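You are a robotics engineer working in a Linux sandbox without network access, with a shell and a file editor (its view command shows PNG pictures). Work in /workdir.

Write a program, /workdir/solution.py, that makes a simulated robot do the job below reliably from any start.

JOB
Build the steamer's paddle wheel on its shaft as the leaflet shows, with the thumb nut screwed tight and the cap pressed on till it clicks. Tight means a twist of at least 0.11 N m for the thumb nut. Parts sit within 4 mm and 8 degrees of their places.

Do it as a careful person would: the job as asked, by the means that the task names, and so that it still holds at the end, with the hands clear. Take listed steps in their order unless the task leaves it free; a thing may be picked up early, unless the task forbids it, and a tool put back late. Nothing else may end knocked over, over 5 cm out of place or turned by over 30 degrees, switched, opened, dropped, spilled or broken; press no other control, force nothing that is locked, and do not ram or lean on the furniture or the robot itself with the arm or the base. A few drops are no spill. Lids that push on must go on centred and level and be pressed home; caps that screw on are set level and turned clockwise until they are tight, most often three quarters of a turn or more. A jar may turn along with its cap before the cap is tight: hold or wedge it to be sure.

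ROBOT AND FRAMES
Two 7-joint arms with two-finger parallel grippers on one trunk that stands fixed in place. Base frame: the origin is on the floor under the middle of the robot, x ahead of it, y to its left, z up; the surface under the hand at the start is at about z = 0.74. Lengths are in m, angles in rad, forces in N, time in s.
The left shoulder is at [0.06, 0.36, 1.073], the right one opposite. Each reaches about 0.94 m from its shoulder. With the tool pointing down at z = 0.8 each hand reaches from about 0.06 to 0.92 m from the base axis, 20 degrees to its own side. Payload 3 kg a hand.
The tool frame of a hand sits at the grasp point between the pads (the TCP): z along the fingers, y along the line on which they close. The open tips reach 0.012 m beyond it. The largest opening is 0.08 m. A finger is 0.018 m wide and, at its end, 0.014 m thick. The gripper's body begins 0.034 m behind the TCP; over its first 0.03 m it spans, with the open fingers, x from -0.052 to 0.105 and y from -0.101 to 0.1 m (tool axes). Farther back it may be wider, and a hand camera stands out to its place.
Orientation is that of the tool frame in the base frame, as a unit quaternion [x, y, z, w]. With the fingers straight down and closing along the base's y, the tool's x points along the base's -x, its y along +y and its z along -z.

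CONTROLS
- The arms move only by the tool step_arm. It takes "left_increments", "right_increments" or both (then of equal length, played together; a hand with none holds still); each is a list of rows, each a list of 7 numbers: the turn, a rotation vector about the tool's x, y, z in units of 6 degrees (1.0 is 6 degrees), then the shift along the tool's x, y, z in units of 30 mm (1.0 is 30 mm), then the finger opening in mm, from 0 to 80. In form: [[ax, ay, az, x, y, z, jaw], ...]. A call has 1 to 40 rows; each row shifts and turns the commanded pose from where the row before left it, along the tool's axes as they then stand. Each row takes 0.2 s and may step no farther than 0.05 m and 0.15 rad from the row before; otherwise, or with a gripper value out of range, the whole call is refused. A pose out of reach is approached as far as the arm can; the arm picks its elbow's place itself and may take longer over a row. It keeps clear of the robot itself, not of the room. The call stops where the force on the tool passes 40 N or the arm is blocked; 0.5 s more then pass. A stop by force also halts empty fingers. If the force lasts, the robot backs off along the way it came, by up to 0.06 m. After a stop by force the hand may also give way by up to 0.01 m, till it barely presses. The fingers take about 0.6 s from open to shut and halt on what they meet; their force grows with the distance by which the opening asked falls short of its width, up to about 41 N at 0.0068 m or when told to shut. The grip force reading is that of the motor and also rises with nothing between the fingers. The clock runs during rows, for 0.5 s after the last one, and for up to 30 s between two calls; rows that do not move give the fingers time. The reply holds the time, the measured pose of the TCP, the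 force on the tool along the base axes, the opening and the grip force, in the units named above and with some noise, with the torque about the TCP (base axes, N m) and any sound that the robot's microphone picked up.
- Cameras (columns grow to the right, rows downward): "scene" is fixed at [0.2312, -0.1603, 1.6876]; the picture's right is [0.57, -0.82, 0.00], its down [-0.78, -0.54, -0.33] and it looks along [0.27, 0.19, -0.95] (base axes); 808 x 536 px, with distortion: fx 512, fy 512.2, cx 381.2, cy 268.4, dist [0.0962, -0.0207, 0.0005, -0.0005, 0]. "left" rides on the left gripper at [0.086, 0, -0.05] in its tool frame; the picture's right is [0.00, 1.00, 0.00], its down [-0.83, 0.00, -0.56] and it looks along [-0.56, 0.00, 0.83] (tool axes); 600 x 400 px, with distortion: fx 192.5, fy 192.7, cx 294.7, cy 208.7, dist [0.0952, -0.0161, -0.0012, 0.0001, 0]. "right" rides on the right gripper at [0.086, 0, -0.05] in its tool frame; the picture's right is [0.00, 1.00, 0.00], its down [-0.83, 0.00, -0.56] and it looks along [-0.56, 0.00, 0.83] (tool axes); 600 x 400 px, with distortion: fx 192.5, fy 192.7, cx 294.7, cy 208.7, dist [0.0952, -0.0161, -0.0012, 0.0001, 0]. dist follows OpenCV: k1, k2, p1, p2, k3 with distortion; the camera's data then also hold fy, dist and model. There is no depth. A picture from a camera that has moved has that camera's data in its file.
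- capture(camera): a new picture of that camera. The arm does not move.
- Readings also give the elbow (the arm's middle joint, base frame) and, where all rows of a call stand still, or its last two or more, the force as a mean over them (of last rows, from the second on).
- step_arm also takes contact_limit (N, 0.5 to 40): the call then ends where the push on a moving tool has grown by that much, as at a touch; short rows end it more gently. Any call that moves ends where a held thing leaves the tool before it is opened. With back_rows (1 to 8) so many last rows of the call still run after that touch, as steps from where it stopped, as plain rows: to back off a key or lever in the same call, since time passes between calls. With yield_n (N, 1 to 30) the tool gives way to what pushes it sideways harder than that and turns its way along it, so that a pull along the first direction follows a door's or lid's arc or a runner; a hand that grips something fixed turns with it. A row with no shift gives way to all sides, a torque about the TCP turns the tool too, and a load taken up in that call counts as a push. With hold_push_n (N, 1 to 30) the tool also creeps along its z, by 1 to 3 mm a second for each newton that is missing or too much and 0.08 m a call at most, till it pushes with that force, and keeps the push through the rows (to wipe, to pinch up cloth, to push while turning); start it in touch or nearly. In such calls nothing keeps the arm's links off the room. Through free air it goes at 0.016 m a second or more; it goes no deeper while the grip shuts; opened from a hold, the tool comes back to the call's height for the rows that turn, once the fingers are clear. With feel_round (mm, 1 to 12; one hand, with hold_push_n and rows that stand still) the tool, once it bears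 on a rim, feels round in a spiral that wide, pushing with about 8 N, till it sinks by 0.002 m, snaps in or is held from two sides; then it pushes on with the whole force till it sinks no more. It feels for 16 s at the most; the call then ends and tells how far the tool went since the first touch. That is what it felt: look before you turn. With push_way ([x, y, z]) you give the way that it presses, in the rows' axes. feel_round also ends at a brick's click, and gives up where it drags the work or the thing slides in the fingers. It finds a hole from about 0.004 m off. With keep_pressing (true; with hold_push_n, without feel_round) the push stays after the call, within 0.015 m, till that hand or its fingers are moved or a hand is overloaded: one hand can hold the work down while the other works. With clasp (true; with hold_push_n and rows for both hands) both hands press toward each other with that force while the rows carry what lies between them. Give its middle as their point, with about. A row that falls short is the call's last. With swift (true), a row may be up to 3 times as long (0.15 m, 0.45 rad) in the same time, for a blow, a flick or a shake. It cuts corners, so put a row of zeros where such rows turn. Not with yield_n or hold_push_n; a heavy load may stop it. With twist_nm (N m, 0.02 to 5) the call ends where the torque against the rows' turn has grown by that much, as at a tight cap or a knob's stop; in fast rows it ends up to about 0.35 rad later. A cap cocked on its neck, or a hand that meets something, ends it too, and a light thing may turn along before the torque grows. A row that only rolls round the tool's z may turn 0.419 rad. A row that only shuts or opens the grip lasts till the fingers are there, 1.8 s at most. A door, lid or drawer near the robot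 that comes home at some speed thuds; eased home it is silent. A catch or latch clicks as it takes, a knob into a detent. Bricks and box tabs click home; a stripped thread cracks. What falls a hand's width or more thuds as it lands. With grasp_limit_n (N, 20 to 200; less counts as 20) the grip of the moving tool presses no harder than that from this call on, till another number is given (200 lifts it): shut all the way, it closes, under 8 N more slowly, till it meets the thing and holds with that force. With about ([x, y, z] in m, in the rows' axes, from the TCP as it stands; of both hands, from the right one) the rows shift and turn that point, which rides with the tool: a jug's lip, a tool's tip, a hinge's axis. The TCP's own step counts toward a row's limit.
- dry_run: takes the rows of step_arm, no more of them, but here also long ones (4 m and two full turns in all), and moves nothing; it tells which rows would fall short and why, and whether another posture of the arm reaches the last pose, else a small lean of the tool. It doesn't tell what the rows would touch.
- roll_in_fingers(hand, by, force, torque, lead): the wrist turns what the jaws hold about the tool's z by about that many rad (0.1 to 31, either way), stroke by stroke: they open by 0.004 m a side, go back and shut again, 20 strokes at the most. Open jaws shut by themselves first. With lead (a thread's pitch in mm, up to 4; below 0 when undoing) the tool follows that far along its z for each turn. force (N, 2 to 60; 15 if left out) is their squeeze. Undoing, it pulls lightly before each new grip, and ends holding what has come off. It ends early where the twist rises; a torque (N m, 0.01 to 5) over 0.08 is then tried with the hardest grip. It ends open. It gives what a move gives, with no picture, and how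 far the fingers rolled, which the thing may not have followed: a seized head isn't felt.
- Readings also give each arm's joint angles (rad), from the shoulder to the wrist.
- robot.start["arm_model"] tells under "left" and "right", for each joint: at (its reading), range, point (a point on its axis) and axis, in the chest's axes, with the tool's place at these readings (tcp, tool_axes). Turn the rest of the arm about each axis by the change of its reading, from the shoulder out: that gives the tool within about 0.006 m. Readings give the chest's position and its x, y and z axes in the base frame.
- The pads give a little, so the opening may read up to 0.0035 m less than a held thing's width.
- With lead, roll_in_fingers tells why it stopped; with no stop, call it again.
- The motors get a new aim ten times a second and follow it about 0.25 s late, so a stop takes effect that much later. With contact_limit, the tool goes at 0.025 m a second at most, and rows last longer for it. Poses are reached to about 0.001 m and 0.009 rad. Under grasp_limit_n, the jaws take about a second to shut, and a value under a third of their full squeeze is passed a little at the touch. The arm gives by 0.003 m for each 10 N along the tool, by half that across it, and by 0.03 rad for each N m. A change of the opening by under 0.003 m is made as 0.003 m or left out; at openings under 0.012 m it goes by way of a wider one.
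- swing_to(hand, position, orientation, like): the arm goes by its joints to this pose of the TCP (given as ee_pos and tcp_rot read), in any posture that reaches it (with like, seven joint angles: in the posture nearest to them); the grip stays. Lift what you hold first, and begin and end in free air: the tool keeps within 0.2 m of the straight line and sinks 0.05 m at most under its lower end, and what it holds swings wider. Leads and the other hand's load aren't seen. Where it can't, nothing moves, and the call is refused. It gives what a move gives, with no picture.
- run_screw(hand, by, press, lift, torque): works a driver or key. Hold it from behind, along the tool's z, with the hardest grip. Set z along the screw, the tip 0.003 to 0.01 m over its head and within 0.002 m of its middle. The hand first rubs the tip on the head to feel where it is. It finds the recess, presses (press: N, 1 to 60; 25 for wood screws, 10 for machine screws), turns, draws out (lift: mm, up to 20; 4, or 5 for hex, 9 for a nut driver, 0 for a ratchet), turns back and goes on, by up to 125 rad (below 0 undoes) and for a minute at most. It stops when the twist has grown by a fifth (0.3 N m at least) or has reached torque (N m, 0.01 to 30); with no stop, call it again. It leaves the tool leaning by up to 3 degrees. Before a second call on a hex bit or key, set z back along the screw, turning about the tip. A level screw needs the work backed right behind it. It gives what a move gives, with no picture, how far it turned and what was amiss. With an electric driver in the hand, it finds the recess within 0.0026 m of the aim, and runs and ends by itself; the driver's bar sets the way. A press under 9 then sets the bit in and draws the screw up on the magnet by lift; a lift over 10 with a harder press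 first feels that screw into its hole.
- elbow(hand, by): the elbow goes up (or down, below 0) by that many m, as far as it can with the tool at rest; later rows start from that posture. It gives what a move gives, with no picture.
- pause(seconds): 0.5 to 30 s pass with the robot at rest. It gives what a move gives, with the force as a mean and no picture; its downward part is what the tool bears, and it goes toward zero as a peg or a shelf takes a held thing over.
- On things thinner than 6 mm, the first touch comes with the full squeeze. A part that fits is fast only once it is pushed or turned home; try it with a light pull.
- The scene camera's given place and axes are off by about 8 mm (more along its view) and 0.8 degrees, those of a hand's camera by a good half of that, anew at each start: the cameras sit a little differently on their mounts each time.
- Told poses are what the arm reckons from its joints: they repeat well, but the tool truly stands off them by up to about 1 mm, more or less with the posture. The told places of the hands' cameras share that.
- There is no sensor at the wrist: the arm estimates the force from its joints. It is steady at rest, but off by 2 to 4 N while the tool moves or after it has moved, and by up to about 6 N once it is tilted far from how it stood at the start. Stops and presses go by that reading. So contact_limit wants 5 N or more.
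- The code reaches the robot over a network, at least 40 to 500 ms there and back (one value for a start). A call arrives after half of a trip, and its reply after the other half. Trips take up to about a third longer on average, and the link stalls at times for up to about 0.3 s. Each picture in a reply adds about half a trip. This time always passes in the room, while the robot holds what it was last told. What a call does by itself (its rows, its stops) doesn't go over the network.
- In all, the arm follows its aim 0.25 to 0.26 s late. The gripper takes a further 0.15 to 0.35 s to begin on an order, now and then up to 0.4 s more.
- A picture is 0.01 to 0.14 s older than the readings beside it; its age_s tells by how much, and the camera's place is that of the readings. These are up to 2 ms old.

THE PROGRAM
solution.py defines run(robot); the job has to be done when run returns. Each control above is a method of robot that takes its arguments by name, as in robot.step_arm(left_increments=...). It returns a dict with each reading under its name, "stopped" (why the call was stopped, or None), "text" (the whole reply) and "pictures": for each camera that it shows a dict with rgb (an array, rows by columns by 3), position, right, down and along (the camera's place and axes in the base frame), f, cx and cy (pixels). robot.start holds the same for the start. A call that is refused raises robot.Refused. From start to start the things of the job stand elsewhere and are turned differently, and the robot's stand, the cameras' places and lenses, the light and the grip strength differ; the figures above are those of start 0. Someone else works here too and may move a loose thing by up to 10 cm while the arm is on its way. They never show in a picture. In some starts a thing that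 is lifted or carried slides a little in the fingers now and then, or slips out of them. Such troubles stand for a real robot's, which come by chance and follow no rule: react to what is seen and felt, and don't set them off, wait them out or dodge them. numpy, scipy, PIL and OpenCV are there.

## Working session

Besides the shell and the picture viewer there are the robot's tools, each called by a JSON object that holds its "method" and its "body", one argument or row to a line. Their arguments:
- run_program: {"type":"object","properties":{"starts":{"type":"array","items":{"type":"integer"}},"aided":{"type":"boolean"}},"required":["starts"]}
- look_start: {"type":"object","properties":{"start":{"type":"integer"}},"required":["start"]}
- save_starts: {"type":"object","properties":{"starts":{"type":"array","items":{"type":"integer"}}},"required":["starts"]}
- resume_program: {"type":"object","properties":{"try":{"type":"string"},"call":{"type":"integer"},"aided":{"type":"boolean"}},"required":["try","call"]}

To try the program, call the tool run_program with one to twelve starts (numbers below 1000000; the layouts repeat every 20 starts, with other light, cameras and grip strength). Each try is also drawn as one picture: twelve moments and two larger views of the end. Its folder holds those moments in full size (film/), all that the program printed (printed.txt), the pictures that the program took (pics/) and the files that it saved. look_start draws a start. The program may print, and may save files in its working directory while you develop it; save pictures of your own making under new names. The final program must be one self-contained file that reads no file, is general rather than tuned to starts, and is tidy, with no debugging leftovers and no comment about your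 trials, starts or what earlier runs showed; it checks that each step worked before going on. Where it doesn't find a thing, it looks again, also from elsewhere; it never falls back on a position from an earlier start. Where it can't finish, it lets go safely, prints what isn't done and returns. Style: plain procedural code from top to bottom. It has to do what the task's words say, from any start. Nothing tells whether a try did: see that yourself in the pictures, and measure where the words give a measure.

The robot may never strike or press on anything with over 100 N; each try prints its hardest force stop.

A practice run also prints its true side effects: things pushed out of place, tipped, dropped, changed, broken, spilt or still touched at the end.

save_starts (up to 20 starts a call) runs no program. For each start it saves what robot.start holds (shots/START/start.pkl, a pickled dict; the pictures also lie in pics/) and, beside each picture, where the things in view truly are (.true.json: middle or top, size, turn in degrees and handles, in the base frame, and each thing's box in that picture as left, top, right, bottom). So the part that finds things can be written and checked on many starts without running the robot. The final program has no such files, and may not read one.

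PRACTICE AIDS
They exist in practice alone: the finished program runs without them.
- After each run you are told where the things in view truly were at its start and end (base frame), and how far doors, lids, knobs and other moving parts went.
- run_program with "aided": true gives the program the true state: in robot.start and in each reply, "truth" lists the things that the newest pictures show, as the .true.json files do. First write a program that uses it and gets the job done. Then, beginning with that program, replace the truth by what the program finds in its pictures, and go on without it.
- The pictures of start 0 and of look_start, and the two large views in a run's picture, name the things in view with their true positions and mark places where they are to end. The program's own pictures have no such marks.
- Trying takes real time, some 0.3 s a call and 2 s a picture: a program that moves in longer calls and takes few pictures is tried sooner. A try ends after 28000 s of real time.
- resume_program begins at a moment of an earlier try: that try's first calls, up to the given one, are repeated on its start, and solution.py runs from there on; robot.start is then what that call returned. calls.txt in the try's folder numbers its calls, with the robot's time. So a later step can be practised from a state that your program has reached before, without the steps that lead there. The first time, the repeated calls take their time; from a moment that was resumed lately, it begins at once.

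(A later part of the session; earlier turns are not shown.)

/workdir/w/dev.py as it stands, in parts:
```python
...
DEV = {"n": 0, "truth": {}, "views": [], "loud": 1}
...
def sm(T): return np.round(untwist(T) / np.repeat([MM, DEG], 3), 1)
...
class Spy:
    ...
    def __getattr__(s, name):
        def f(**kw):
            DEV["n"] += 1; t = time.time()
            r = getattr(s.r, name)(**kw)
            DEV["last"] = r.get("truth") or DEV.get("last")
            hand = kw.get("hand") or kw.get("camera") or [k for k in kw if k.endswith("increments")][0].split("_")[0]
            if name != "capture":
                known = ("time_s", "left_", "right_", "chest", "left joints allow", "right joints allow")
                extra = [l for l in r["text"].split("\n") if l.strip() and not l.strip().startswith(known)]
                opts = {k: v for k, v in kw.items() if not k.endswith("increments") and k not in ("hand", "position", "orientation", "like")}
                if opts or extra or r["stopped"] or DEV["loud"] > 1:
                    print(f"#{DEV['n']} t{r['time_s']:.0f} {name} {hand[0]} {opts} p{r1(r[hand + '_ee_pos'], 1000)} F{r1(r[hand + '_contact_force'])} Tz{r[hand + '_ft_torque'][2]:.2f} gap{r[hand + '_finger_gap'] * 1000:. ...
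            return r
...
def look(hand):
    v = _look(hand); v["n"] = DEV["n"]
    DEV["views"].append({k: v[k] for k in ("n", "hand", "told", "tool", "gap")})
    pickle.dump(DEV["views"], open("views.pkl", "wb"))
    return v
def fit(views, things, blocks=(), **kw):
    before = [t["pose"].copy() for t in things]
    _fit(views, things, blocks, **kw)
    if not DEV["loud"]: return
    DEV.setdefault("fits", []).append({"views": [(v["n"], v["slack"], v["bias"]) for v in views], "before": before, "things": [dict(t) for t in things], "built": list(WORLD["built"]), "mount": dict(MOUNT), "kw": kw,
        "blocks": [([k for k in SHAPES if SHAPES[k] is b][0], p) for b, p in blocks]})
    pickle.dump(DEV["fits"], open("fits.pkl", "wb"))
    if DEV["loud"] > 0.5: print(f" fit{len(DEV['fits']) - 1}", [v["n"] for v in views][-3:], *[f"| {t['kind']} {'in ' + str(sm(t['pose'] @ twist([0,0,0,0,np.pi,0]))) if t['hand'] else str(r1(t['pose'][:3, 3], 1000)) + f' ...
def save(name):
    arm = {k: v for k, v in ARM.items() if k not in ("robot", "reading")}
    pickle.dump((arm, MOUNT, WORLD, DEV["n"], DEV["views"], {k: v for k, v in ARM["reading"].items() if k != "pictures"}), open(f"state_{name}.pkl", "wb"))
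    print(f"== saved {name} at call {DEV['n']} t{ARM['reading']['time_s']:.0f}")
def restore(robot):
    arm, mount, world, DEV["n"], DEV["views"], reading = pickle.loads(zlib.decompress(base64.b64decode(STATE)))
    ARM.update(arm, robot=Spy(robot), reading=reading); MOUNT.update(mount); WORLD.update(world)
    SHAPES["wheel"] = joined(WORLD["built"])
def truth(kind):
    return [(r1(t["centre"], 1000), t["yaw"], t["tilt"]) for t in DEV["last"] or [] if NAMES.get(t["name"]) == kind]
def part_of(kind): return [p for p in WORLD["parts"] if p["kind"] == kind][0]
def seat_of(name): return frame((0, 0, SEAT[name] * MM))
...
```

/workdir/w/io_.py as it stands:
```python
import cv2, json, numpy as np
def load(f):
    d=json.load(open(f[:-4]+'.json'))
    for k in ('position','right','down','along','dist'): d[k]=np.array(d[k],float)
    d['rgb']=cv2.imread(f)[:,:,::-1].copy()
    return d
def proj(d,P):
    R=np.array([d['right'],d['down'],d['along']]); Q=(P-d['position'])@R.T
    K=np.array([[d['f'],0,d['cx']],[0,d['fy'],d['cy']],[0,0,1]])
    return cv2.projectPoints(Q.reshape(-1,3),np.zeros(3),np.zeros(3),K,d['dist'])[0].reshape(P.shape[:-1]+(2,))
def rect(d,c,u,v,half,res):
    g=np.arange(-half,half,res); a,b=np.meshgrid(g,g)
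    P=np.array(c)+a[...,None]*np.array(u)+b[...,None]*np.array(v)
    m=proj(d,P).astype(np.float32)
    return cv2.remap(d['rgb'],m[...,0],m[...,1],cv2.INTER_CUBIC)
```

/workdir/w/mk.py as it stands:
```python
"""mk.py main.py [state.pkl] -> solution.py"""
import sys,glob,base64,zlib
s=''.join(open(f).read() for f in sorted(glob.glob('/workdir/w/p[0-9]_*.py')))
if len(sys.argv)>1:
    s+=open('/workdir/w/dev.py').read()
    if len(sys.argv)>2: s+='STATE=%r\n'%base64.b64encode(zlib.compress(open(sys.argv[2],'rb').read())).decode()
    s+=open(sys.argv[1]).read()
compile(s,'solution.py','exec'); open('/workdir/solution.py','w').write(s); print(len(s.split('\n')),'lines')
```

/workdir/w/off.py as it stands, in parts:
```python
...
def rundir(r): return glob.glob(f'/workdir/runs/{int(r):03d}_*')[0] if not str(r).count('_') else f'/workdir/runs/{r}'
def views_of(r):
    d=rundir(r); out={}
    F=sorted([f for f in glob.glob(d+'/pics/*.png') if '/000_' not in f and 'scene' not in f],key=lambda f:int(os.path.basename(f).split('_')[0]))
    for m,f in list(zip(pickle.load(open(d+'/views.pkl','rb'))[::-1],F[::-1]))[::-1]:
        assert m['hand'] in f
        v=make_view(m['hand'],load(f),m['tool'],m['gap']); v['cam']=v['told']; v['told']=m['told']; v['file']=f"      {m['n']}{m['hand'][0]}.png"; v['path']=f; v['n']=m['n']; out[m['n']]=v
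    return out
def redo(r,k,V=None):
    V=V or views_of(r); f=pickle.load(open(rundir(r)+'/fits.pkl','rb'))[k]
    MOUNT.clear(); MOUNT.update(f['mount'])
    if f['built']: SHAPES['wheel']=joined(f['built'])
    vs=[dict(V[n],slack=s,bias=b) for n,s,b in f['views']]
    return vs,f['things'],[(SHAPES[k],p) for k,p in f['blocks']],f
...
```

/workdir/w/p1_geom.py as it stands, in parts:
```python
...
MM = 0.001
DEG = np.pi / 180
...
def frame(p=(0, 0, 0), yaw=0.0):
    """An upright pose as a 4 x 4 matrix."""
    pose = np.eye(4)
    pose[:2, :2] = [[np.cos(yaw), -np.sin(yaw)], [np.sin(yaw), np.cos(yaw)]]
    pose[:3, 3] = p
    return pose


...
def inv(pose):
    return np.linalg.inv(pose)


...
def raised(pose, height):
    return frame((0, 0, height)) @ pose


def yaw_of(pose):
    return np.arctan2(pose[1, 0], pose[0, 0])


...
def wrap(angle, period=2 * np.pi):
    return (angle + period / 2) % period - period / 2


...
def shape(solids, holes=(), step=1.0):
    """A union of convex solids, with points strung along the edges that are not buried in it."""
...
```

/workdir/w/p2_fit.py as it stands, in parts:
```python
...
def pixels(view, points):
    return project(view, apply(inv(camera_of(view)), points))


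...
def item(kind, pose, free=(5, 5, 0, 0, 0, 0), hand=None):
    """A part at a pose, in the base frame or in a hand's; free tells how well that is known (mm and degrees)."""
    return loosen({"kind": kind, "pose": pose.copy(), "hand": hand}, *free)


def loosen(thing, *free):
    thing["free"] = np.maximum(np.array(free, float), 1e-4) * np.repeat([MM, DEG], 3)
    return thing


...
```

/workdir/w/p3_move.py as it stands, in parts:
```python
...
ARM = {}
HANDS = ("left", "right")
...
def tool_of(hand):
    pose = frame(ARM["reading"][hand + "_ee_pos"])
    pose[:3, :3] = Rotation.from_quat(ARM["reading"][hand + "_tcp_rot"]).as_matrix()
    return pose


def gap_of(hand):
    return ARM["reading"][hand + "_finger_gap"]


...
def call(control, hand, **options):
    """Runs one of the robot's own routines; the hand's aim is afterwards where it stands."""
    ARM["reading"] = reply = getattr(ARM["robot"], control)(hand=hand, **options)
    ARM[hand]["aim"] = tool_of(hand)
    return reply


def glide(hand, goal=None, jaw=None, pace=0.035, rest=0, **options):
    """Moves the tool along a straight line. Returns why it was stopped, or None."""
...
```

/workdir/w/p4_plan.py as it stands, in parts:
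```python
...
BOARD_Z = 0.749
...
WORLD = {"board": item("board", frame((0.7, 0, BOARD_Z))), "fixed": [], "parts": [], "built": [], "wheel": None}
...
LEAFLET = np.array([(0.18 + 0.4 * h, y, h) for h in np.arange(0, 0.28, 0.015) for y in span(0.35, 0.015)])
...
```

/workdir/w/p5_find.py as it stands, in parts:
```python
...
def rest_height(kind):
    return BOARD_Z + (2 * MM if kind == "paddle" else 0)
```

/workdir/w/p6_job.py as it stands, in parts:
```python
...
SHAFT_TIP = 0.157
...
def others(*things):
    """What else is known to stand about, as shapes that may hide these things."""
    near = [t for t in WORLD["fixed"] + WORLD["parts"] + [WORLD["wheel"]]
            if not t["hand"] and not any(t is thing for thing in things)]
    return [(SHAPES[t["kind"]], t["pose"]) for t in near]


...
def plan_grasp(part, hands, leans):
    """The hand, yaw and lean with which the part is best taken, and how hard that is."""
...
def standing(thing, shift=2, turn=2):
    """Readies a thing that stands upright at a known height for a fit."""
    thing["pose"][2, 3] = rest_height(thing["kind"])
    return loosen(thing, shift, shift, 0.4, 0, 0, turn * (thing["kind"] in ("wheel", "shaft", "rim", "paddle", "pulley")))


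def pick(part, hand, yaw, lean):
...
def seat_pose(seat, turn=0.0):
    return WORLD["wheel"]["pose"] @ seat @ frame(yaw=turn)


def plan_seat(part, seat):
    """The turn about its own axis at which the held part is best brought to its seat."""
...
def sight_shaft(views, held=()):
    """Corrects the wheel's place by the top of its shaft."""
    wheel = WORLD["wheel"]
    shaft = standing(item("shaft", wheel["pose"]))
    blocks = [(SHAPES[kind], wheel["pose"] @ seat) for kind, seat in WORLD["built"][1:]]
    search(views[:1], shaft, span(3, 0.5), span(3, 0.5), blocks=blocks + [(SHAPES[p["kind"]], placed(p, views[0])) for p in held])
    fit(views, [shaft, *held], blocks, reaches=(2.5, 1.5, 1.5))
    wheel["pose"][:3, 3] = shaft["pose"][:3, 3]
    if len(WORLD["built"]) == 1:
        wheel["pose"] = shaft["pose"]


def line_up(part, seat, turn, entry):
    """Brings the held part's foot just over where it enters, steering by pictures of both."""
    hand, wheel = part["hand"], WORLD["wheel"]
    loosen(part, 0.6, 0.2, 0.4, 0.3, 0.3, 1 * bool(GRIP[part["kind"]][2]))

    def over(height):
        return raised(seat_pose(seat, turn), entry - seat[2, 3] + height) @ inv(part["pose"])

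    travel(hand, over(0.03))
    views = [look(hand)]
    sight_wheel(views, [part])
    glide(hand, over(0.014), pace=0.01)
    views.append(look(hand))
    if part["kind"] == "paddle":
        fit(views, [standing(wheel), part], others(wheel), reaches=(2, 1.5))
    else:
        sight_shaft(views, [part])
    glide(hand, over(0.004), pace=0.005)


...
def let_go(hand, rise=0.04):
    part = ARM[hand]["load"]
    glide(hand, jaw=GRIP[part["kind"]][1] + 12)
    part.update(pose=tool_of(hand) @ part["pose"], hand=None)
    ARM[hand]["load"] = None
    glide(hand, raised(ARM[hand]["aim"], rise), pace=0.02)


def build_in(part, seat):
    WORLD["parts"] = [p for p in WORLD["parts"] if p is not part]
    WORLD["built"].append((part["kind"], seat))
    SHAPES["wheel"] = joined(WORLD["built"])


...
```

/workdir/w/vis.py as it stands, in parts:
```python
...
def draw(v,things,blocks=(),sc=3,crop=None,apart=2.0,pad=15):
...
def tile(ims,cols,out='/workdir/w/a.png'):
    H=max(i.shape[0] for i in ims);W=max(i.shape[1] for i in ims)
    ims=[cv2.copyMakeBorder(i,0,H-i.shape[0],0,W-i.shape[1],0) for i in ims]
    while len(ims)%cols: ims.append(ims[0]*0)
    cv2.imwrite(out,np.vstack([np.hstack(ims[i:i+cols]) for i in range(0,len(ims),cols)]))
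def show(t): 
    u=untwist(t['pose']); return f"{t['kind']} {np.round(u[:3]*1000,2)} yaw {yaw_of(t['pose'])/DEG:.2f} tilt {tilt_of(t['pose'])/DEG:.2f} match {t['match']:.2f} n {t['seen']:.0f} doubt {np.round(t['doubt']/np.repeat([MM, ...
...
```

{"method": "resume_program", "body": {
  "try": "012_start0",
  "call": 276,
  "aided": true
}}

```text
start 0: the program ran to its end; ended at 405 s after 58 calls; force stops 0; side effects: pw nut is still touched; picture: runs/013_start0/film.png
truly, at the start (base frame, m): wheel shaft stand middle [0.503, 0.006, 0.827], turned -46.0 degrees; wheel rim middle [0.465, 0.251, 0.758], turned -93.0 degrees; wheel rim middle [0.608, 0.236, 0.758], turned -83.0 degrees; spacer sleeve middle [0.514, 0.104, 0.773], turned 153.0 degrees; paddle board middle [0.432, -0.166, 0.787], turned -93.0 degrees; paddle board middle [0.492, -0.169, 0.787], turned -93.0 degrees; paddle board middle [0.552, -0.172, 0.787], turned -93.0 degrees; paddle board middle [0.612, -0.175, 0.787], turned -93.0 degrees; paddle board middle [0.429, -0.238, 0.787], turned -93.0 degrees; paddle board middle [0.489, -0.241, 0.787], turned -93.0 degrees; paddle board middle [0.549, -0.244, 0.787], turned -93.0 degrees; paddle board middle [0.609, -0.247, 0.787], turned -93.0 degrees; belt pulley middle [0.652, 0.051, 0.755], turned 119.0 degrees; thrust collar middle [0.398, 0.072, 0.754], turned -35.0 degrees; thumb nut middle [0.614, -0.131, 0.756], turned -5.0 degrees; shaft cap middle [0.582, 0.128, 0.757], turned -81.0 degrees
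truly, at the end (base frame, m): wheel shaft stand middle [0.503, 0.006, 0.827], turned -45.0 degrees; wheel rim middle [0.504, 0.006, 0.784], turned -135.0 degrees; wheel rim middle [0.503, 0.006, 0.85], turned -135.0 degrees; spacer sleeve middle [0.503, 0.006, 0.817], turned 133.0 degrees; paddle board middle [0.47, 0.041, 0.811], turned 134.0 degrees; paddle board middle [0.503, -0.042, 0.811], turned -90.0 degrees; paddle board middle [0.551, 0.006, 0.811], turned 0.0 degrees; paddle board middle [0.504, 0.054, 0.811], turned 89.0 degrees; paddle board middle [0.455, 0.006, 0.811], turned 179.0 degrees; paddle board middle [0.537, 0.04, 0.811], turned 46.0 degrees; paddle board middle [0.537, -0.028, 0.811], turned -45.0 degrees; paddle board middle [0.469, -0.028, 0.811], turned -136.0 degrees; belt pulley middle [0.503, 0.006, 0.865], turned 135.0 degrees; thrust collar middle [0.503, 0.007, 0.876], turned -61.0 degrees; thumb nut middle [0.504, 0.004, 0.913], turned 0.0 degrees; shaft cap middle [0.582, 0.128, 0.757], turned -81.0 degrees
0.3]
[(array([503.,   6., 865.]), 135.0, 0)]
== saved pulley at call 296 t360
(np.float64(2.7100900076641996), 'left', np.float64(5.148721293383272), 0)
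 fit5 [300] | collar [398.1  70.7 748.9] y-35.0 d[-0.2 -0.  -0.1 -0.   0.   0. ] m0.90 n166
#302 t368 step_arm l {'contact_limit': 8} p[397.8  70.9 763.2] F[ 0.3 -1.3  1.5] Tz-0.09 gap33.9 gf0 
 fit6 [300, 303] | collar [398.   70.8 749.6] y-35.0 d[-0.1  0.   0.6 -0.  -0.   0. ] m0.69 n400
0.0214
 fit7 [309] | wheel [502.8   5.7 749.8] y-45.2 d[ 0.1 -0.1  0.8  0.   0.  -0. ] m0.84 n2990 | collar in [ -1.2   0.2  13.7  -0.2  -0.1 -30.3] d[ 0.9 -0.3  0.7  0.3  0.2  0. ] m0.73 n160
 fit8 [309, 311] | shaft [502.9   4.4 749.1] y-45.3 d[-0.5  0.1  0.1 -0.   0.  -0.1] m0.74 n148 | collar in [ -1.5   0.1  14.   -0.4   0.4 -30.3] d[ 0.2 -0.2 -0.3  0.3  0.3  0. ] m0.96 n315
#313 t381 step_arm l {'contact_limit': 7} p[502.9   5.8 885.2] F[-0.1  0.2  1.2] Tz0.04 gap21.4 gf41 
   short by [-0.1  0.1 -0.1 -0.1  0.   0.3]
 fit9 [316] | wheel [503.    5.5 750.1] y-45.2 d[-0.8  0.9  1.1  0.   0.   0. ] m0.83 n3505 | collar [503.    4.5 870.3] y-60.2 d[-0.1  0.2  1.2 -0.1 -1.  -0. ] m0.86 n93
   on wheel [ 0.9 -0.5 -1.8 -0.1 -1.  -0. ]
[(array([503.,   7., 876.]), -61.0, 0)]
== saved collar at call 316 t384
(np.float64(0.26379879741826634), 'left', np.float64(4.625122517784973), 0)
 fit10 [320] | nut [ 613.6 -133.1  749.1] y-5.0 d[-0.2 -0.1  0.1 -0.  -0.  -0. ] m0.83 n179
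#322 t392 step_arm l {'contact_limit': 8} p[ 613.9 -132.7  766.2] F[-0.3 -0.1  1.7] Tz0.04 gap38.4 gf0 
 fit11 [320, 323] | nut [ 613.8 -132.4  749.9] y-5.0 d[ 0.1  0.7  0.9 -0.   0.   0. ] m0.88 n472
0.0253
 fit12 [329] | wheel [502.6   6.  749.7] y-45.2 d[-0.6  0.   0.7  0.   0.  -0.1] m0.82 n2999 | nut in [  0.    0.1  16.2  -0.2  -0.  -89.9] d[ 0.  -0.3  1.   0.1  0.   0. ] m0.96 n230
 fit13 [329, 331] | shaft [502.9   2.5 749.1] y-45.3 d[ 0.7 -0.7  0.1  0.   0.  -0. ] m0.45 n116 | nut in [ -0.1   0.1  16.2  -0.1  -0.1 -89.9] d[-0.  -0.1 -0.  -0.1  0.  -0. ] m0.98 n446
== saved nut_over at call 332 t403
#333 t405 step_arm l {'contact_limit': 7} p[503.2   2.7 923.1] F[-1.  -0.5  0.2] Tz-0.03 gap25.3 gf41 stopped in row 4 (left hand): the force on the tool changed by as much as w stopped in row 4 (left hand): the force on the tool changed by as much as was asked; the commanded pose now lies on the row's line, as far along as the tool got
foot [  0.2   0.3 157.8  -0.1   0.1  45.2]
[(array([504.,   4., 913.]), 0.0, 0)]
== saved nut_touch at call 334 t405
```

```bash
cd /workdir/w; cat > t24.py <<'E'
from off import *
ims=[]
for r in (12,13):
    VV=views_of(r) if r==12 else None
    if r==13:
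        d=rundir(13); F=sorted([f for f in glob.glob(d+'/pics/*.png') if 'scene' not in f and '/000_' not in f]); print(len(F),F[:2]); VV=views_of(13)
    fits=pickle.load(open(rundir(r)+'/fits.pkl','rb'))
    for k,f in enumerate(fits):
        if f['things'][0]['kind']!='shaft': continue
        vs,T,B,f=redo(r,k,VV); vs=[dict(v,slack=np.eye(4)) for v in vs]
        w=item('wheel',fits[k-1]['things'][0]['pose'],(2,2,1,0,0,2)); p=T[1]
        if len(f['built'])==1: w['pose'][2,3]=.750; loosen(w,2,2,.1,0,0,2)
        fit(vs,[w,p]); s=item('shaft',w['pose'],(2,2,.05,0,0,2)); fit(vs,[s,p],B,reaches=(2.5,1.5,1.5))
        print(r,k,p['kind'],show(w)[:64],'|',show(s)[:64])
        if r==13: ims.append(draw(vs[0],[s,p],B,sc=4,crop=(250,140,340,320)))
tile(ims,4)
E
python3 t24.py
```

```text
12 8 rim wheel [500.95   2.8  750.  ] yaw -46.26 tilt 0.00 match 0.78 n 6 | shaft [502.22   5.04 750.  ] yaw -46.73 tilt 0.00 match 0.78 n 2
12 13 sleeve wheel [502.27   5.16 750.25] yaw -45.13 tilt 0.00 match 0.79 n 3 | shaft [502.38   5.71 750.25] yaw -44.71 tilt 0.00 match 0.75 n 1
12 62 rim wheel [503.06   6.15 750.58] yaw -45.50 tilt 0.00 match 0.78 n 2 | shaft [503.09   6.23 750.58] yaw -46.38 tilt 0.00 match 0.73 n 1
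16 ['/workdir/runs/013_start0/pics/316_left.png', '/workdir/runs/013_start0/pics/320_left.png']
13 3 pulley wheel [502.62   5.81 750.28] yaw -45.16 tilt 0.00 match 0.80 n 6 | shaft [503.27   6.41 750.28] yaw -44.02 tilt 0.00 match 0.76 n 1
13 8 collar wheel [502.71   5.68 749.77] yaw -45.20 tilt 0.00 match 0.84 n 6 | shaft [502.88   5.22 749.77] yaw -45.25 tilt 0.00 match 0.77 n 1
13 13 nut wheel [502.69   5.8  749.76] yaw -45.22 tilt 0.00 match 0.83 n 6 | shaft [502.91   5.28 749.76] yaw -45.23 tilt 0.00 match 0.63 n 1
```

View /workdir/w/a.png

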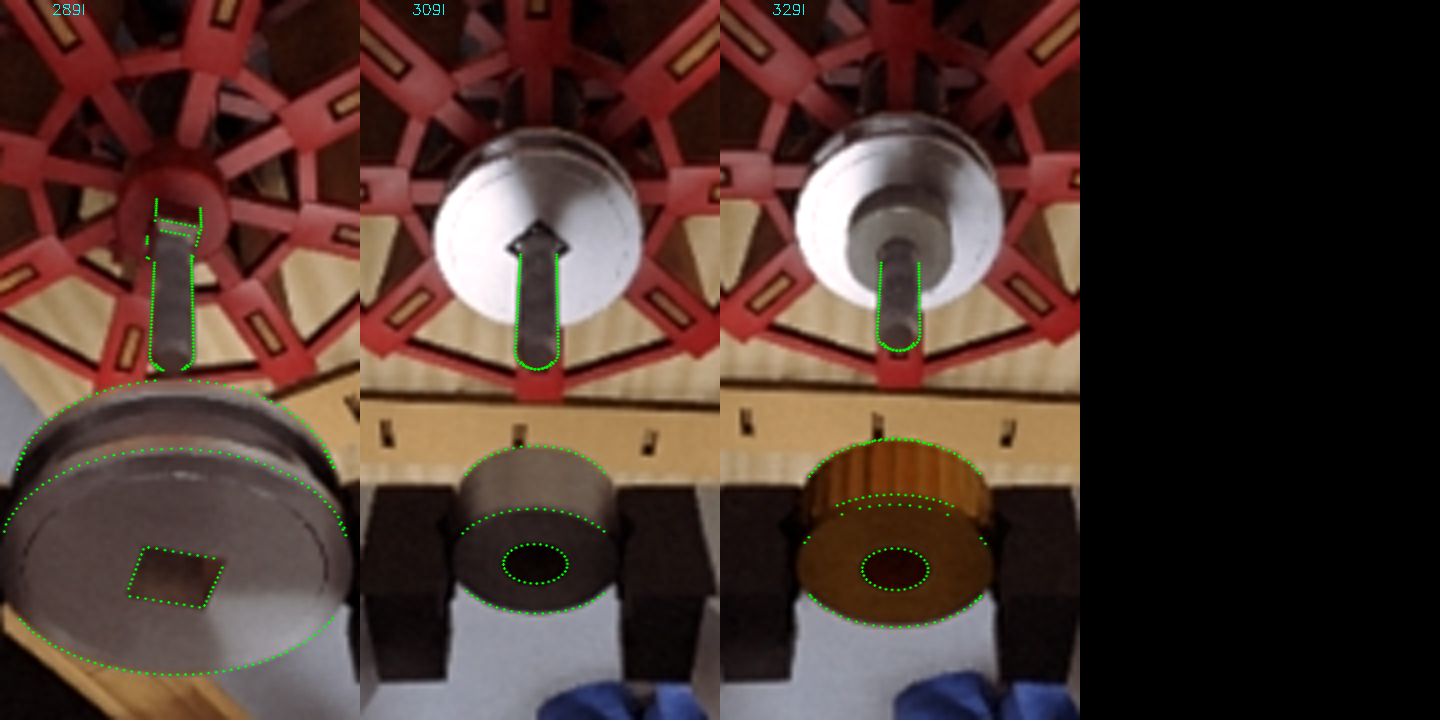

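```bash
cd /workdir/w; cat > t25.py <<'E'
from off import *
VV=views_of(12); ims=[]
vs,T,B,f=redo(12,7,VV); w,p=T; print(show(w))
e=pixels(vs[0],[.5025,.0047,.755]).astype(int); r=50; crop=(e[0]-r,e[1]-r,e[0]+r,e[1]+r+30)
ims.append(draw(vs[0],T,sc=5,crop=crop))
w['pose']=frame((.5023,.0051,.750),-46*DEG); ims.append(draw(vs[0],T,sc=5,crop=crop))
w['pose'][0,3]=2; ims.append(draw(vs[0],[w],sc=5,crop=crop))
tile(ims,3)
E
python3 t25.py
```

```text
wheel [501.98   4.54 749.18] yaw -46.16 tilt 0.00 match 0.74 n 318 doubt [0.11 0.17 0.34 0.   0.   1.24]
```

View /workdir/w/a.png

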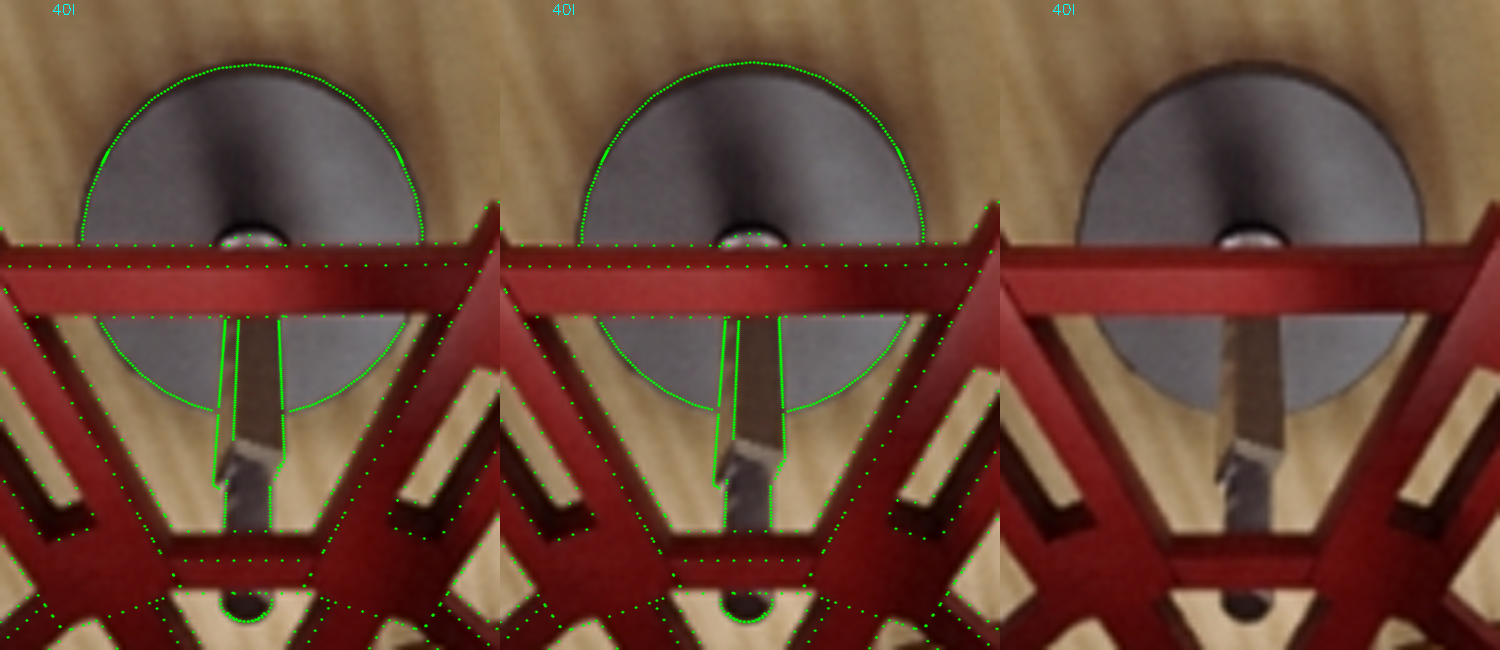

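```bash
cd /workdir/w; cat > t25.py <<'E'
from off import *
VV=views_of(12); ims=[]
vs,T,B,f=redo(12,8,VV); p=T[1]
for use in ([0],[1],[0,1]):
  for z in (.749,.750):
    v2=[dict(vs[i],slack=np.eye(4),bias=0) for i in use]; w=item('wheel',frame((.5023,.0051,z),-46*DEG),(2,2,.1,0,0,2))
    fit(v2,[w,p]); print(use,show(w),[round(v['bias'],2) for v in v2])
e=pixels(vs[1],[.5025,.0047,.755]).astype(int); r=50; crop=(e[0]-r,e[1]-r,e[0]+r,e[1]+r+30)
ims.append(draw(vs[1],[w,p],sc=5,crop=crop))
w['pose']=frame((.5023,.0051,.750),-46*DEG); ims.append(draw(vs[1],[w,p],sc=5,crop=crop))
tile(ims,2)
E
python3 t25.py
```

```text
[0] wheel [501.     2.71 749.  ] yaw -46.20 tilt 0.00 match 0.75 n 318 doubt [0.11 0.15 0.1  0.   0.   1.25] [np.float64(-0.12)]
[0] wheel [502.16   4.89 750.01] yaw -46.01 tilt 0.00 match 0.51 n 316 doubt [0.11 0.19 0.1  0.   0.   1.31] [np.float64(-0.11)]
[1] wheel [502.28   5.5  749.02] yaw -45.67 tilt 0.00 match 0.69 n 336 doubt [0.09 0.13 0.1  0.   0.   1.16] [np.float64(-0.11)]
[1] wheel [502.36   5.75 750.02] yaw -45.46 tilt 0.00 match 0.70 n 347 doubt [0.09 0.12 0.1  0.   0.   1.13] [np.float64(-0.11)]
[0, 1] wheel [501.81   4.41 749.  ] yaw -45.95 tilt 0.00 match 0.56 n 659 doubt [0.12 0.17 0.1  0.   0.   1.02] [np.float64(-0.1), np.float64(-0.1)]
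[0, 1] wheel [502.45   5.73 750.04] yaw -45.63 tilt 0.00 match 0.69 n 660 doubt [0.11 0.13 0.1  0.   0.   0.93] [np.float64(-0.1), np.float64(-0.11)]
```

View /workdir/w/a.png

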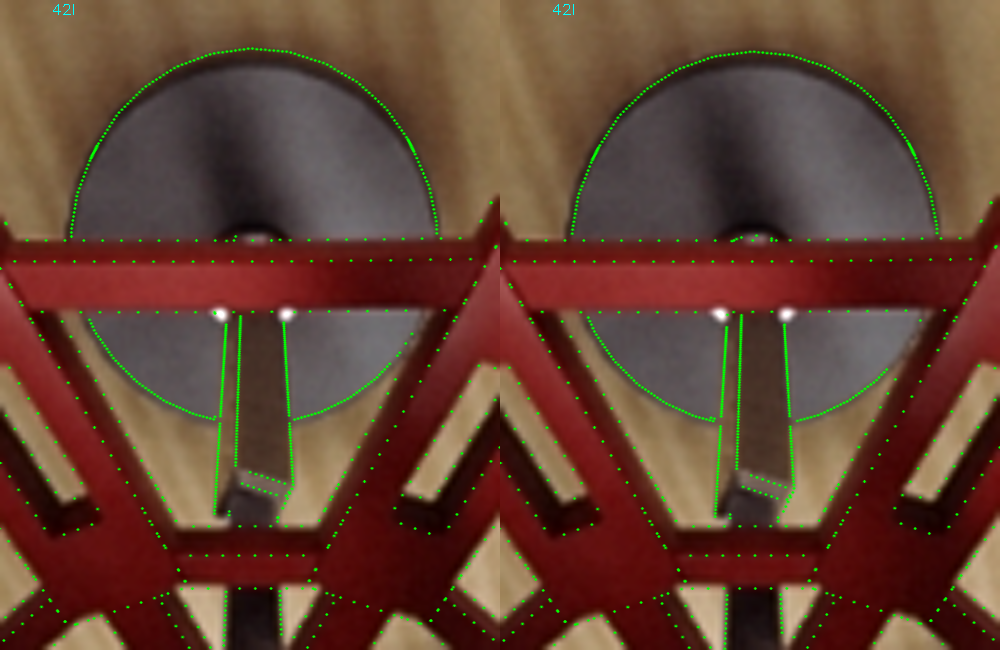

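```bash
cd /workdir; python3 - <<'E'
s=open('w/p6_job.py').read()
s=s.replace('''    if part["kind"] == "paddle":
        fit(views, [standing(wheel), part], others(wheel), reaches=(2, 1.5))''','''    if len(WORLD["built"]) > 1:
        fit(views, [standing(wheel), part], others(wheel), reaches=(2, 1.5))''')
s=s.replace('''    wheel["pose"][:3, 3] = shaft["pose"][:3, 3]
    if len(WORLD["built"]) == 1:
        wheel["pose"] = shaft["pose"]
''','''    wheel["pose"] = shaft["pose"]
''')
open('w/p6_job.py','w').write(s)
s=open('w/p5_find.py').read()
s=s.replace('''    return BOARD_Z + (2 * MM if kind == "paddle" else 0)''','''    return np.clip(WORLD["wheel"]["pose"][2, 3], BOARD_Z - 2 * MM, BOARD_Z + 2 * MM) + 2 * MM * (kind == "paddle")''')
open('w/p5_find.py','w').write(s)
s=open('w/dev.py').read()
s=s.replace('''not l.strip().startswith(known)]''','''not l.strip().startswith(known) and l.strip() != r["stopped"]]''')
open('w/dev.py','w').write(s)
E
cat > w/m3.py <<'E'

def run(robot):
    restore(robot); LEAFLET[:,0]+=0.04; DEV['loud']=2
    p=ARM['left']['load']; hand='left'; seat=seat_of('nut')
    def foot(): print('   foot',sm(inv(WORLD['wheel']['pose'])@tool_of(hand)@p['pose']))
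    WORLD['wheel']['pose'][:3,3]=(.5027,.0056,.7498)
    turn=wrap(yaw_of(tool_of(hand)@p['pose'])-yaw_of(WORLD['wheel']['pose']))
    goal=seat_pose(seat, turn) @ inv(p["pose"])
    glide(hand,raised(goal,0.03)); foot()
    glide(hand, goal, pace=0.003, contact_limit=7); foot()
    look(hand); print(truth('nut')); save('nut_touch')
    for n in range(2):
        call('roll_in_fingers',hand,by=12,lead=1.25,force=15,torque=0.15); foot()
        look(hand); print(truth('nut'),truth('stand')); save(f'roll{n}')
E
python3 w/mk.py w/m3.py runs/013_start0/state_nut_over.pkl; grep -n "^33[0-4]" runs/013_start0/calls.txt | cut -c1-150;  tail -3 runs/013_start0/calls.txt | cut -c1-150
```

```text
984 lines
330:330 401.8 s step_arm
331:331 401.9 s capture
332:332 403.3 s step_arm
333:333 404.7 s step_arm
334:334 404.9 s capture
332 403.3 s step_arm
333 404.7 s step_arm
334 404.9 s capture
```

{"method": "resume_program", "body": {
  "try": "013_start0",
  "call": 332,
  "aided": true
}}

```text
start 0: the program ran to its end; ended at 500 s after 7 calls; force stops 0; side effects: none; picture: runs/014_start0/film.png
truly, at the start (base frame, m): wheel shaft stand middle [0.503, 0.006, 0.827], turned -46.0 degrees; wheel rim middle [0.465, 0.251, 0.758], turned -93.0 degrees; wheel rim middle [0.608, 0.236, 0.758], turned -83.0 degrees; spacer sleeve middle [0.514, 0.104, 0.773], turned 153.0 degrees; paddle board middle [0.432, -0.166, 0.787], turned -93.0 degrees; paddle board middle [0.492, -0.169, 0.787], turned -93.0 degrees; paddle board middle [0.552, -0.172, 0.787], turned -93.0 degrees; paddle board middle [0.612, -0.175, 0.787], turned -93.0 degrees; paddle board middle [0.429, -0.238, 0.787], turned -93.0 degrees; paddle board middle [0.489, -0.241,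 0.787], turned -93.0 degrees; paddle board middle [0.549, -0.244, 0.787], turned -93.0 degrees; paddle board middle [0.609, -0.247, 0.787], turned -93.0 degrees; belt pulley middle [0.652, 0.051, 0.755], turned 119.0 degrees; thrust collar middle [0.398, 0.072, 0.754], turned -35.0 degrees; thumb nut middle [0.614, -0.131, 0.756], turned -5.0 degrees; shaft cap middle [0.582, 0.128, 0.757], turned -81.0 degrees
truly, at the end (base frame, m): wheel shaft stand middle [0.503, 0.006, 0.827], turned -45.0 degrees; wheel rim middle [0.503, 0.006, 0.784], turned -136.0 degrees; wheel rim middle [0.503, 0.006, 0.85], turned -135.0 degrees; spacer sleeve middle [0.503, 0.006, 0.817], turned 133.0 degrees; paddle board middle [0.469, 0.041, 0.811], turned 134.0 degrees; paddle board middle [0.503, -0.042, 0.811], turned -91.0 degrees; paddle board middle [0.551, 0.006, 0.811], turned 0.0 degrees; paddle board middle [0.504, 0.054, 0.811], turned 89.0 degrees; paddle board middle [0.455, 0.007, 0.811], turned 179.0 degrees; paddle board middle [0.537, 0.04, 0.811], turned 45.0 degrees; paddle board middle [0.537, -0.028, 0.811], turned -46.0 degrees; paddle board middle [0.469, -0.027, 0.811], turned -136.0 degrees; belt pulley middle [0.503, 0.006, 0.865], turned 135.0 degrees; thrust collar middle [0.503, 0.007, 0.876], turned -61.0 degrees; thumb nut middle [0.503, 0.006, 0.891], turned 67.0 degrees; shaft cap middle [0.582, 0.128, 0.757], turned -81.0 degrees
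#333 t404 step_arm l {} p[502.6   5.4 927.8] F[-0.6 -0.6  0.3] Tz-0.08 gap25.3 gf41 
   foot [  0.2  -0.2 161.8   0.3  -0.1  45.2]
#334 t407 step_arm l {'contact_limit': 7} p[502.7   4.9 906.1] F[ 2.1 -1.4  1.7] Tz-0.14 gap25.3 gf41 stopped in row 10 (left hand): the force on the tool changed by as much as 
   foot [  0.6  -0.5 140.1   0.2  -0.1  45.2]
[(array([503.,   7., 896.]), 0.0, 0)]
== saved nut_touch at call 335 t407
#336 t449 roll_in_fingers l {'by': 12, 'lead': 1.25, 'force': 15, 'torque': 0.15} p[503.    5.4 903.6] F[-1.3 -0.2  0.4] Tz-0.10 gap39.4 gf0  fingers rolled: 12.008 strokes: 5
   foot [   0.2   -0.   137.6   -0.5   -0.1 -102.3]
[(array([503.,   6., 894.]), 34.0, 0)] [(array([503.,   6., 827.]), -45.0, 0)]
== saved roll0 at call 337 t449
#338 t500 roll_in_fingers l {'by': 12, 'lead': 1.25, 'force': 15, 'torque': 0.15} p[502.9   5.8 901.3] F[-0.2  0.5 -0.3] Tz-0.23 gap39.4 gf0  fingers rolled: 12.008 strokes: 5
   foot [ -0.1   0.4 135.3   0.5   0.3 -69.8]
[(array([503.,   6., 891.]), 67.0, 0)] [(array([503.,   6., 827.]), -45.0, 0)]
== saved roll1 at call 339 t500
```

```bash
cd /workdir; cat > w/m3.py <<'E'

def run(robot):
    restore(robot); LEAFLET[:,0]+=0.04; DEV['loud']=2
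    p=ARM['left']['load']; hand='left'; seat=seat_of('nut')
    def foot(): print('   foot',sm(inv(WORLD['wheel']['pose'])@tool_of(hand)@p['pose']))
    r=call('roll_in_fingers',hand,by=25,lead=1.25,force=15,torque=0.16); foot(); print({k:v for k,v in r.items() if not k.startswith(('left','right','chest','text','truth'))})
    look(hand); print(truth('nut'),truth('stand')); save('tight')
    glide(hand,jaw=0); glide(hand,rest=3)
    for n in range(8):
        glide(hand,ARM[hand]['aim']@frame(yaw=0.06),rest=3); print('    T',ARM['reading']['left_ft_torque'])
    look(hand); print(truth('nut'),truth('stand'))
E
python3 w/mk.py w/m3.py runs/014_start0/state_roll1.pkl
```

```text
981 lines
```

{"method": "resume_program", "body": {
  "try": "014_start0",
  "call": 339,
  "aided": true
}}

```text
start 0: the program ran to its end; ended at 575 s after 13 calls; force stops 0; side effects: pw nut is still touched; picture: runs/015_start0/film.png
truly, at the start (base frame, m): wheel shaft stand middle [0.503, 0.006, 0.827], turned -46.0 degrees; wheel rim middle [0.465, 0.251, 0.758], turned -93.0 degrees; wheel rim middle [0.608, 0.236, 0.758], turned -83.0 degrees; spacer sleeve middle [0.514, 0.104, 0.773], turned 153.0 degrees; paddle board middle [0.432, -0.166, 0.787], turned -93.0 degrees; paddle board middle [0.492, -0.169, 0.787], turned -93.0 degrees; paddle board middle [0.552, -0.172, 0.787], turned -93.0 degrees; paddle board middle [0.612, -0.175, 0.787], turned -93.0 degrees; paddle board middle [0.429, -0.238, 0.787], turned -93.0 degrees; paddle board middle [0.489, -0.241, 0.787], turned -93.0 degrees; paddle board middle [0.549, -0.244, 0.787], turned -93.0 degrees; paddle board middle [0.609, -0.247, 0.787], turned -93.0 degrees; belt pulley middle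 [0.652, 0.051, 0.755], turned 119.0 degrees; thrust collar middle [0.398, 0.072, 0.754], turned -35.0 degrees; thumb nut middle [0.614, -0.131, 0.756], turned -5.0 degrees; shaft cap middle [0.582, 0.128, 0.757], turned -81.0 degrees
truly, at the end (base frame, m): wheel shaft stand middle [0.503, 0.006, 0.827], turned -53.0 degrees; wheel rim middle [0.503, 0.006, 0.784], turned -143.0 degrees; wheel rim middle [0.503, 0.006, 0.85], turned -143.0 degrees; spacer sleeve middle [0.503, 0.006, 0.817], turned 125.0 degrees; paddle board middle [0.474, 0.044, 0.811], turned 127.0 degrees; paddle board middle [0.496, -0.041, 0.811], turned -98.0 degrees; paddle board middle [0.55, -0.001, 0.811], turned -8.0 degrees; paddle board middle [0.509, 0.054, 0.811], turned 82.0 degrees; paddle board middle [0.455, 0.013, 0.811], turned 172.0 degrees; paddle board middle [0.541, 0.035, 0.811], turned 38.0 degrees; paddle board middle [0.532, -0.032, 0.811], turned -53.0 degrees; paddle board middle [0.465, -0.023, 0.811], turned -143.0 degrees; belt pulley middle [0.503, 0.006, 0.865], turned 127.0 degrees; thrust collar middle [0.503, 0.006, 0.876], turned -68.0 degrees; thumb nut middle [0.503, 0.006, 0.889], turned -8.0 degrees; shaft cap middle [0.582, 0.128, 0.757], turned -81.0 degrees
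#340 t560 roll_in_fingers l {'by': 25, 'lead': 1.25, 'force': 15, 'torque': 0.16} p[503.    5.2 898. ] F[-0.6 -0.4  0.3] Tz-0.09 gap40.0 gf0 the twist at the wrist rose to the torque asked for fingers rolled: 12.793 strokes: 6 stopped: the twist at the wrist rose to the torque asked for
   foot [  0.4   0.  132.    0.4   0.5 -71.3]
{'stopped': 'the twist at the wrist rose to the torque asked for', 'time_s': 560.5, 'fingers rolled': 12.793, 'strokes': 6, 'pictures': {}}
[(array([503.,   6., 889.]), 9.0, 0)] [(array([503.,   6., 827.]), -46.0, 0)]
== saved tight at call 341 t560
#342 t562 step_arm l {} p[503.    5.2 898. ] F[-0.6 -0.4  0.4] Tz-0.08 gap25.6 gf40 
#343 t563 step_arm l {} p[503.    5.2 898. ] F[-0.6 -0.4  0.3] Tz-0.08 gap25.6 gf41 
#344 t565 step_arm l {} p[503.    5.2 898. ] F[-0.3 -1.   1.3] Tz0.14 gap25.6 gf41 
    T [0.16, 0.0, 0.14]
#345 t566 step_arm l {} p[503.    5.2 898. ] F[-1.5 -0.3  1.3] Tz0.01 gap25.6 gf40 
    T [-0.02, -0.11, 0.01]
#346 t568 step_arm l {} p[503.    5.2 898. ] F[-0.6 -1.  -0.2] Tz0.10 gap25.6 gf41 
    T [-0.06, -0.04, 0.1]
#347 t569 step_arm l {} p[503.    5.2 898. ] F[-0.2  0.3  1.1] Tz0.02 gap25.6 gf41 
    T [-0.09, -0.01, 0.02]
#348 t570 step_arm l {} p[502.9   5.2 898. ] F[-0.1  1.3 -0.1] Tz-0.13 gap25.3 gf41 
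    T [-0.21, 0.01, -0.13]
#349 t572 step_arm l {} p[502.9   5.2 898. ] F[1.3 0.4 0.2] Tz-0.14 gap25.3 gf41 
    T [-0.22, -0.01, -0.14]
#350 t573 step_arm l {} p[502.8   5.4 898. ] F[-2.7  0.8  0.3] Tz-0.11 gap25.3 gf41 
    T [-0.03, -0.19, -0.11]
#351 t575 step_arm l {} p[502.8   5.1 898. ] F[-0.2 -1.   0.1] Tz-0.04 gap25.3 gf41 
    T [0.02, 0.02, -0.04]
[(array([503.,   6., 889.]), -8.0, 0)] [(array([503.,   6., 827.]), -53.0, 0)]
```

```bash
cd /workdir; tail -2 runs/015_start0/calls.txt; cat > w/m3.py <<'E'

def run(robot):
    restore(robot); LEAFLET[:,0]+=0.04; DEV['loud']=1; DEV['n']=352
    hand='left'; ARM['reading']=robot.start if 'left_ee_pos' in robot.start else ARM['reading']
    call('pause',hand,seconds=0.5) if 0 else None
    ARM['reading']=ARM['robot'].step_arm(left_increments=[[0]*6+[38.0]]); ARM[hand]['aim']=tool_of(hand)
    p=ARM['left']['load']; let_go(hand); build_in(p,seat_of('nut')); WORLD['wheel']['pose']=WORLD['wheel']['pose']@frame(yaw=-7*DEG)
    p=part_of('cap'); plan=plan_grasp(p,HANDS,[0]); print(plan); hand=plan[1]
    pick(p,*plan[1:]); print(gap_of(plan[1])); seat=seat_of('cap')
    def foot(): print('   foot',sm(inv(WORLD['wheel']['pose'])@tool_of(hand)@p['pose']))
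    turn = plan_seat(p, seat)[1]
    line_up(p, seat, turn, SHAFT_TIP); save('cap_over'); DEV['loud']=2
    goal=raised(seat_pose(seat, turn) @ inv(p["pose"]),-0.01)
    for lim in (7,12,20):
        glide(hand, goal, pace=0.002, contact_limit=lim); foot(); look(hand); print(truth('cap'))
    let_go(hand); look(hand); print(truth('cap')); save('cap_on')
E
python3 w/mk.py w/m3.py runs/015_start0/state_tight.pkl
```

```text
351 574.7 s step_arm
352 574.8 s capture
986 lines
```

{"method": "resume_program", "body": {
  "try": "015_start0",
  "call": 352,
  "aided": true
}}

```text
start 0: the program ran to its end; ended at 607 s after 28 calls; force stops 0; side effects: none; picture: runs/016_start0/film.png
truly, at the start (base frame, m): wheel shaft stand middle [0.503, 0.006, 0.827], turned -46.0 degrees; wheel rim middle [0.465, 0.251, 0.758], turned -93.0 degrees; wheel rim middle [0.608, 0.236, 0.758], turned -83.0 degrees; spacer sleeve middle [0.514, 0.104, 0.773], turned 153.0 degrees; paddle board middle [0.432, -0.166, 0.787], turned -93.0 degrees; paddle board middle [0.492, -0.169, 0.787], turned -93.0 degrees; paddle board middle [0.552, -0.172, 0.787], turned -93.0 degrees; paddle board middle [0.612, -0.175, 0.787], turned -93.0 degrees; paddle board middle [0.429, -0.238, 0.787], turned -93.0 degrees; paddle board middle [0.489, -0.241, 0.787], turned -93.0 degrees; paddle board middle [0.549, -0.244, 0.787], turned -93.0 degrees; paddle board middle [0.609, -0.247, 0.787], turned -93.0 degrees; belt pulley middle [0.652, 0.051, 0.755], turned 119.0 degrees; thrust collar middle [0.398, 0.072, 0.754], turned -35.0 degrees; thumb nut middle [0.614, -0.131, 0.756], turned -5.0 degrees; shaft cap middle [0.582, 0.128, 0.757], turned -81.0 degrees
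truly, at the end (base frame, m): wheel shaft stand middle [0.503, 0.006, 0.827], turned -53.0 degrees; wheel rim middle [0.503, 0.006, 0.784], turned -143.0 degrees; wheel rim middle [0.503, 0.006, 0.85], turned -143.0 degrees; spacer sleeve middle [0.503, 0.006, 0.817], turned 125.0 degrees; paddle board middle [0.474, 0.044, 0.811], turned 127.0 degrees; paddle board middle [0.496, -0.041, 0.811], turned -98.0 degrees; paddle board middle [0.55, -0.001, 0.811], turned -8.0 degrees; paddle board middle [0.509, 0.054, 0.811], turned 82.0 degrees; paddle board middle [0.455, 0.013, 0.811], turned 172.0 degrees; paddle board middle [0.541, 0.035, 0.811], turned 38.0 degrees; paddle board middle [0.532, -0.032, 0.811], turned -53.0 degrees; paddle board middle [0.464, -0.023, 0.811], turned -143.0 degrees; belt pulley middle [0.503, 0.006, 0.865], turned 127.0 degrees; thrust collar middle [0.503, 0.006, 0.876], turned -68.0 degrees; thumb nut middle [0.503, 0.006, 0.889], turned -8.0 degrees; shaft cap middle [0.503, 0.006, 0.905], turned -8.0 degrees
(np.float64(0.07420672776265148), 'left', np.float64(3.560471674068432), 0)
 fit0 [359] | cap [581.4 127.1 749.7] y-81.0 d[-0.3  0.2 -0.1  0.   0.   0. ] m0.85 n129
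#361 t585 step_arm l {'contact_limit': 8} p[581.1 126.9 765.4] F[-0.7  0.   1.1] Tz-0.11 gap28.2 gf0 
 fit1 [359, 362] | cap [581.3 127.1 749.7] y-81.0 d[ 0.1 -0.  -0.1 -0.   0.  -0. ] m0.74 n318
0.015
 fit2 [368] | wheel [502.1   5.3 749.8] y-52.9 d[-0.2  0.3  0.   0.   0.   1.4] m0.78 n3084 | cap in [  0.1   0.2  15.9  -0.1  -0.3 -75. ] d[ 0.1 -0.  -0.2  0.   0.   0. ] m0.38 n108
 fit3 [368, 370] | wheel [502.1   5.3 749.8] y-52.9 d[0. 0. 0. 0. 0. 0.] m0.78 n6413 | cap in [ -0.    0.2  16.   -0.1  -0.3 -75. ] d[ 0.1 -0.1 -0.1 -0.  -0.   0. ] m0.37 n216
== saved cap_over at call 371 t598
#372 t600 step_arm l {'contact_limit': 7} p[502.4   5.  914.9] F[-0.8  0.7  1.4] Tz-0.08 gap14.7 gf41 stopped in row 9 (left hand): the force on the tool changed by as much as w
   foot [  0.5   0.2 149.1   0.1   0.1  45.1]
[(array([503.,   6., 906.]), -8.0, 0)]
#374 t602 step_arm l {'contact_limit': 12} p[502.5   4.6 913.5] F[-0.7 -0.2  1.2] Tz-0.17 gap15.0 gf41 stopped in row 5 (left hand): the force on the tool changed by as much as w heard: snap
   foot [  0.9   0.  147.7   0.   -0.2  45.1]
[(array([503.,   6., 905.]), -8.0, 0)]
#376 t604 step_arm l {'contact_limit': 20} p[502.6   4.6 913.5] F[-0.8 -0.5 -0.5] Tz-0.11 gap14.7 gf42 stopped in row 6 (left hand): the force on the tool changed by as much as w
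   foot [  1.    0.  147.7  -0.3   0.   45.1]
[(array([503.,   6., 905.]), -8.0, 0)]
#378 t606 step_arm l {} p[502.1   5.7 913.7] F[-1.  -0.7 -0.8] Tz-0.12 gap27.8 gf0 
#379 t607 step_arm l {} p[501.8   6.1 953.5] F[-0.7  0.2  1.3] Tz-0.16 gap27.8 gf0 
[(array([503.,   6., 905.]), -8.0, 0)]
== saved cap_on at call 380 t607
```

```bash
cd /workdir/w; cat > t26.py <<'E'
from off import *
VV=views_of(16); vs,T,B,f=redo(16,3,VV)
a=draw(vs[0],T,B,sc=5,crop=(250,180,340,320)); T[1]['pose'][0,3]=1; b=draw(vs[0],T[1:],B,sc=5,crop=(250,180,340,320))
c=cv2.imread(sorted(glob.glob(rundir(16)+'/film/*'))[-1]); print(sorted(glob.glob(rundir(16)+'/film/*'))[-3:])
c=cv2.resize(c,None,fx=700/c.shape[0],fy=700/c.shape[0])
cv2.imwrite('a.png',np.hstack([a,b,c]))
E
python3 t26.py; grep -n "heard\|sound" ../runs/016_start0/printed.txt | cut -c1-50
```

```text
['/workdir/runs/016_start0/film/09_592s.png', '/workdir/runs/016_start0/film/10_607s.png', '/workdir/runs/016_start0/film/11_607s.png']
12:#374 t602 step_arm l {'contact_limit': 12} p[50
```

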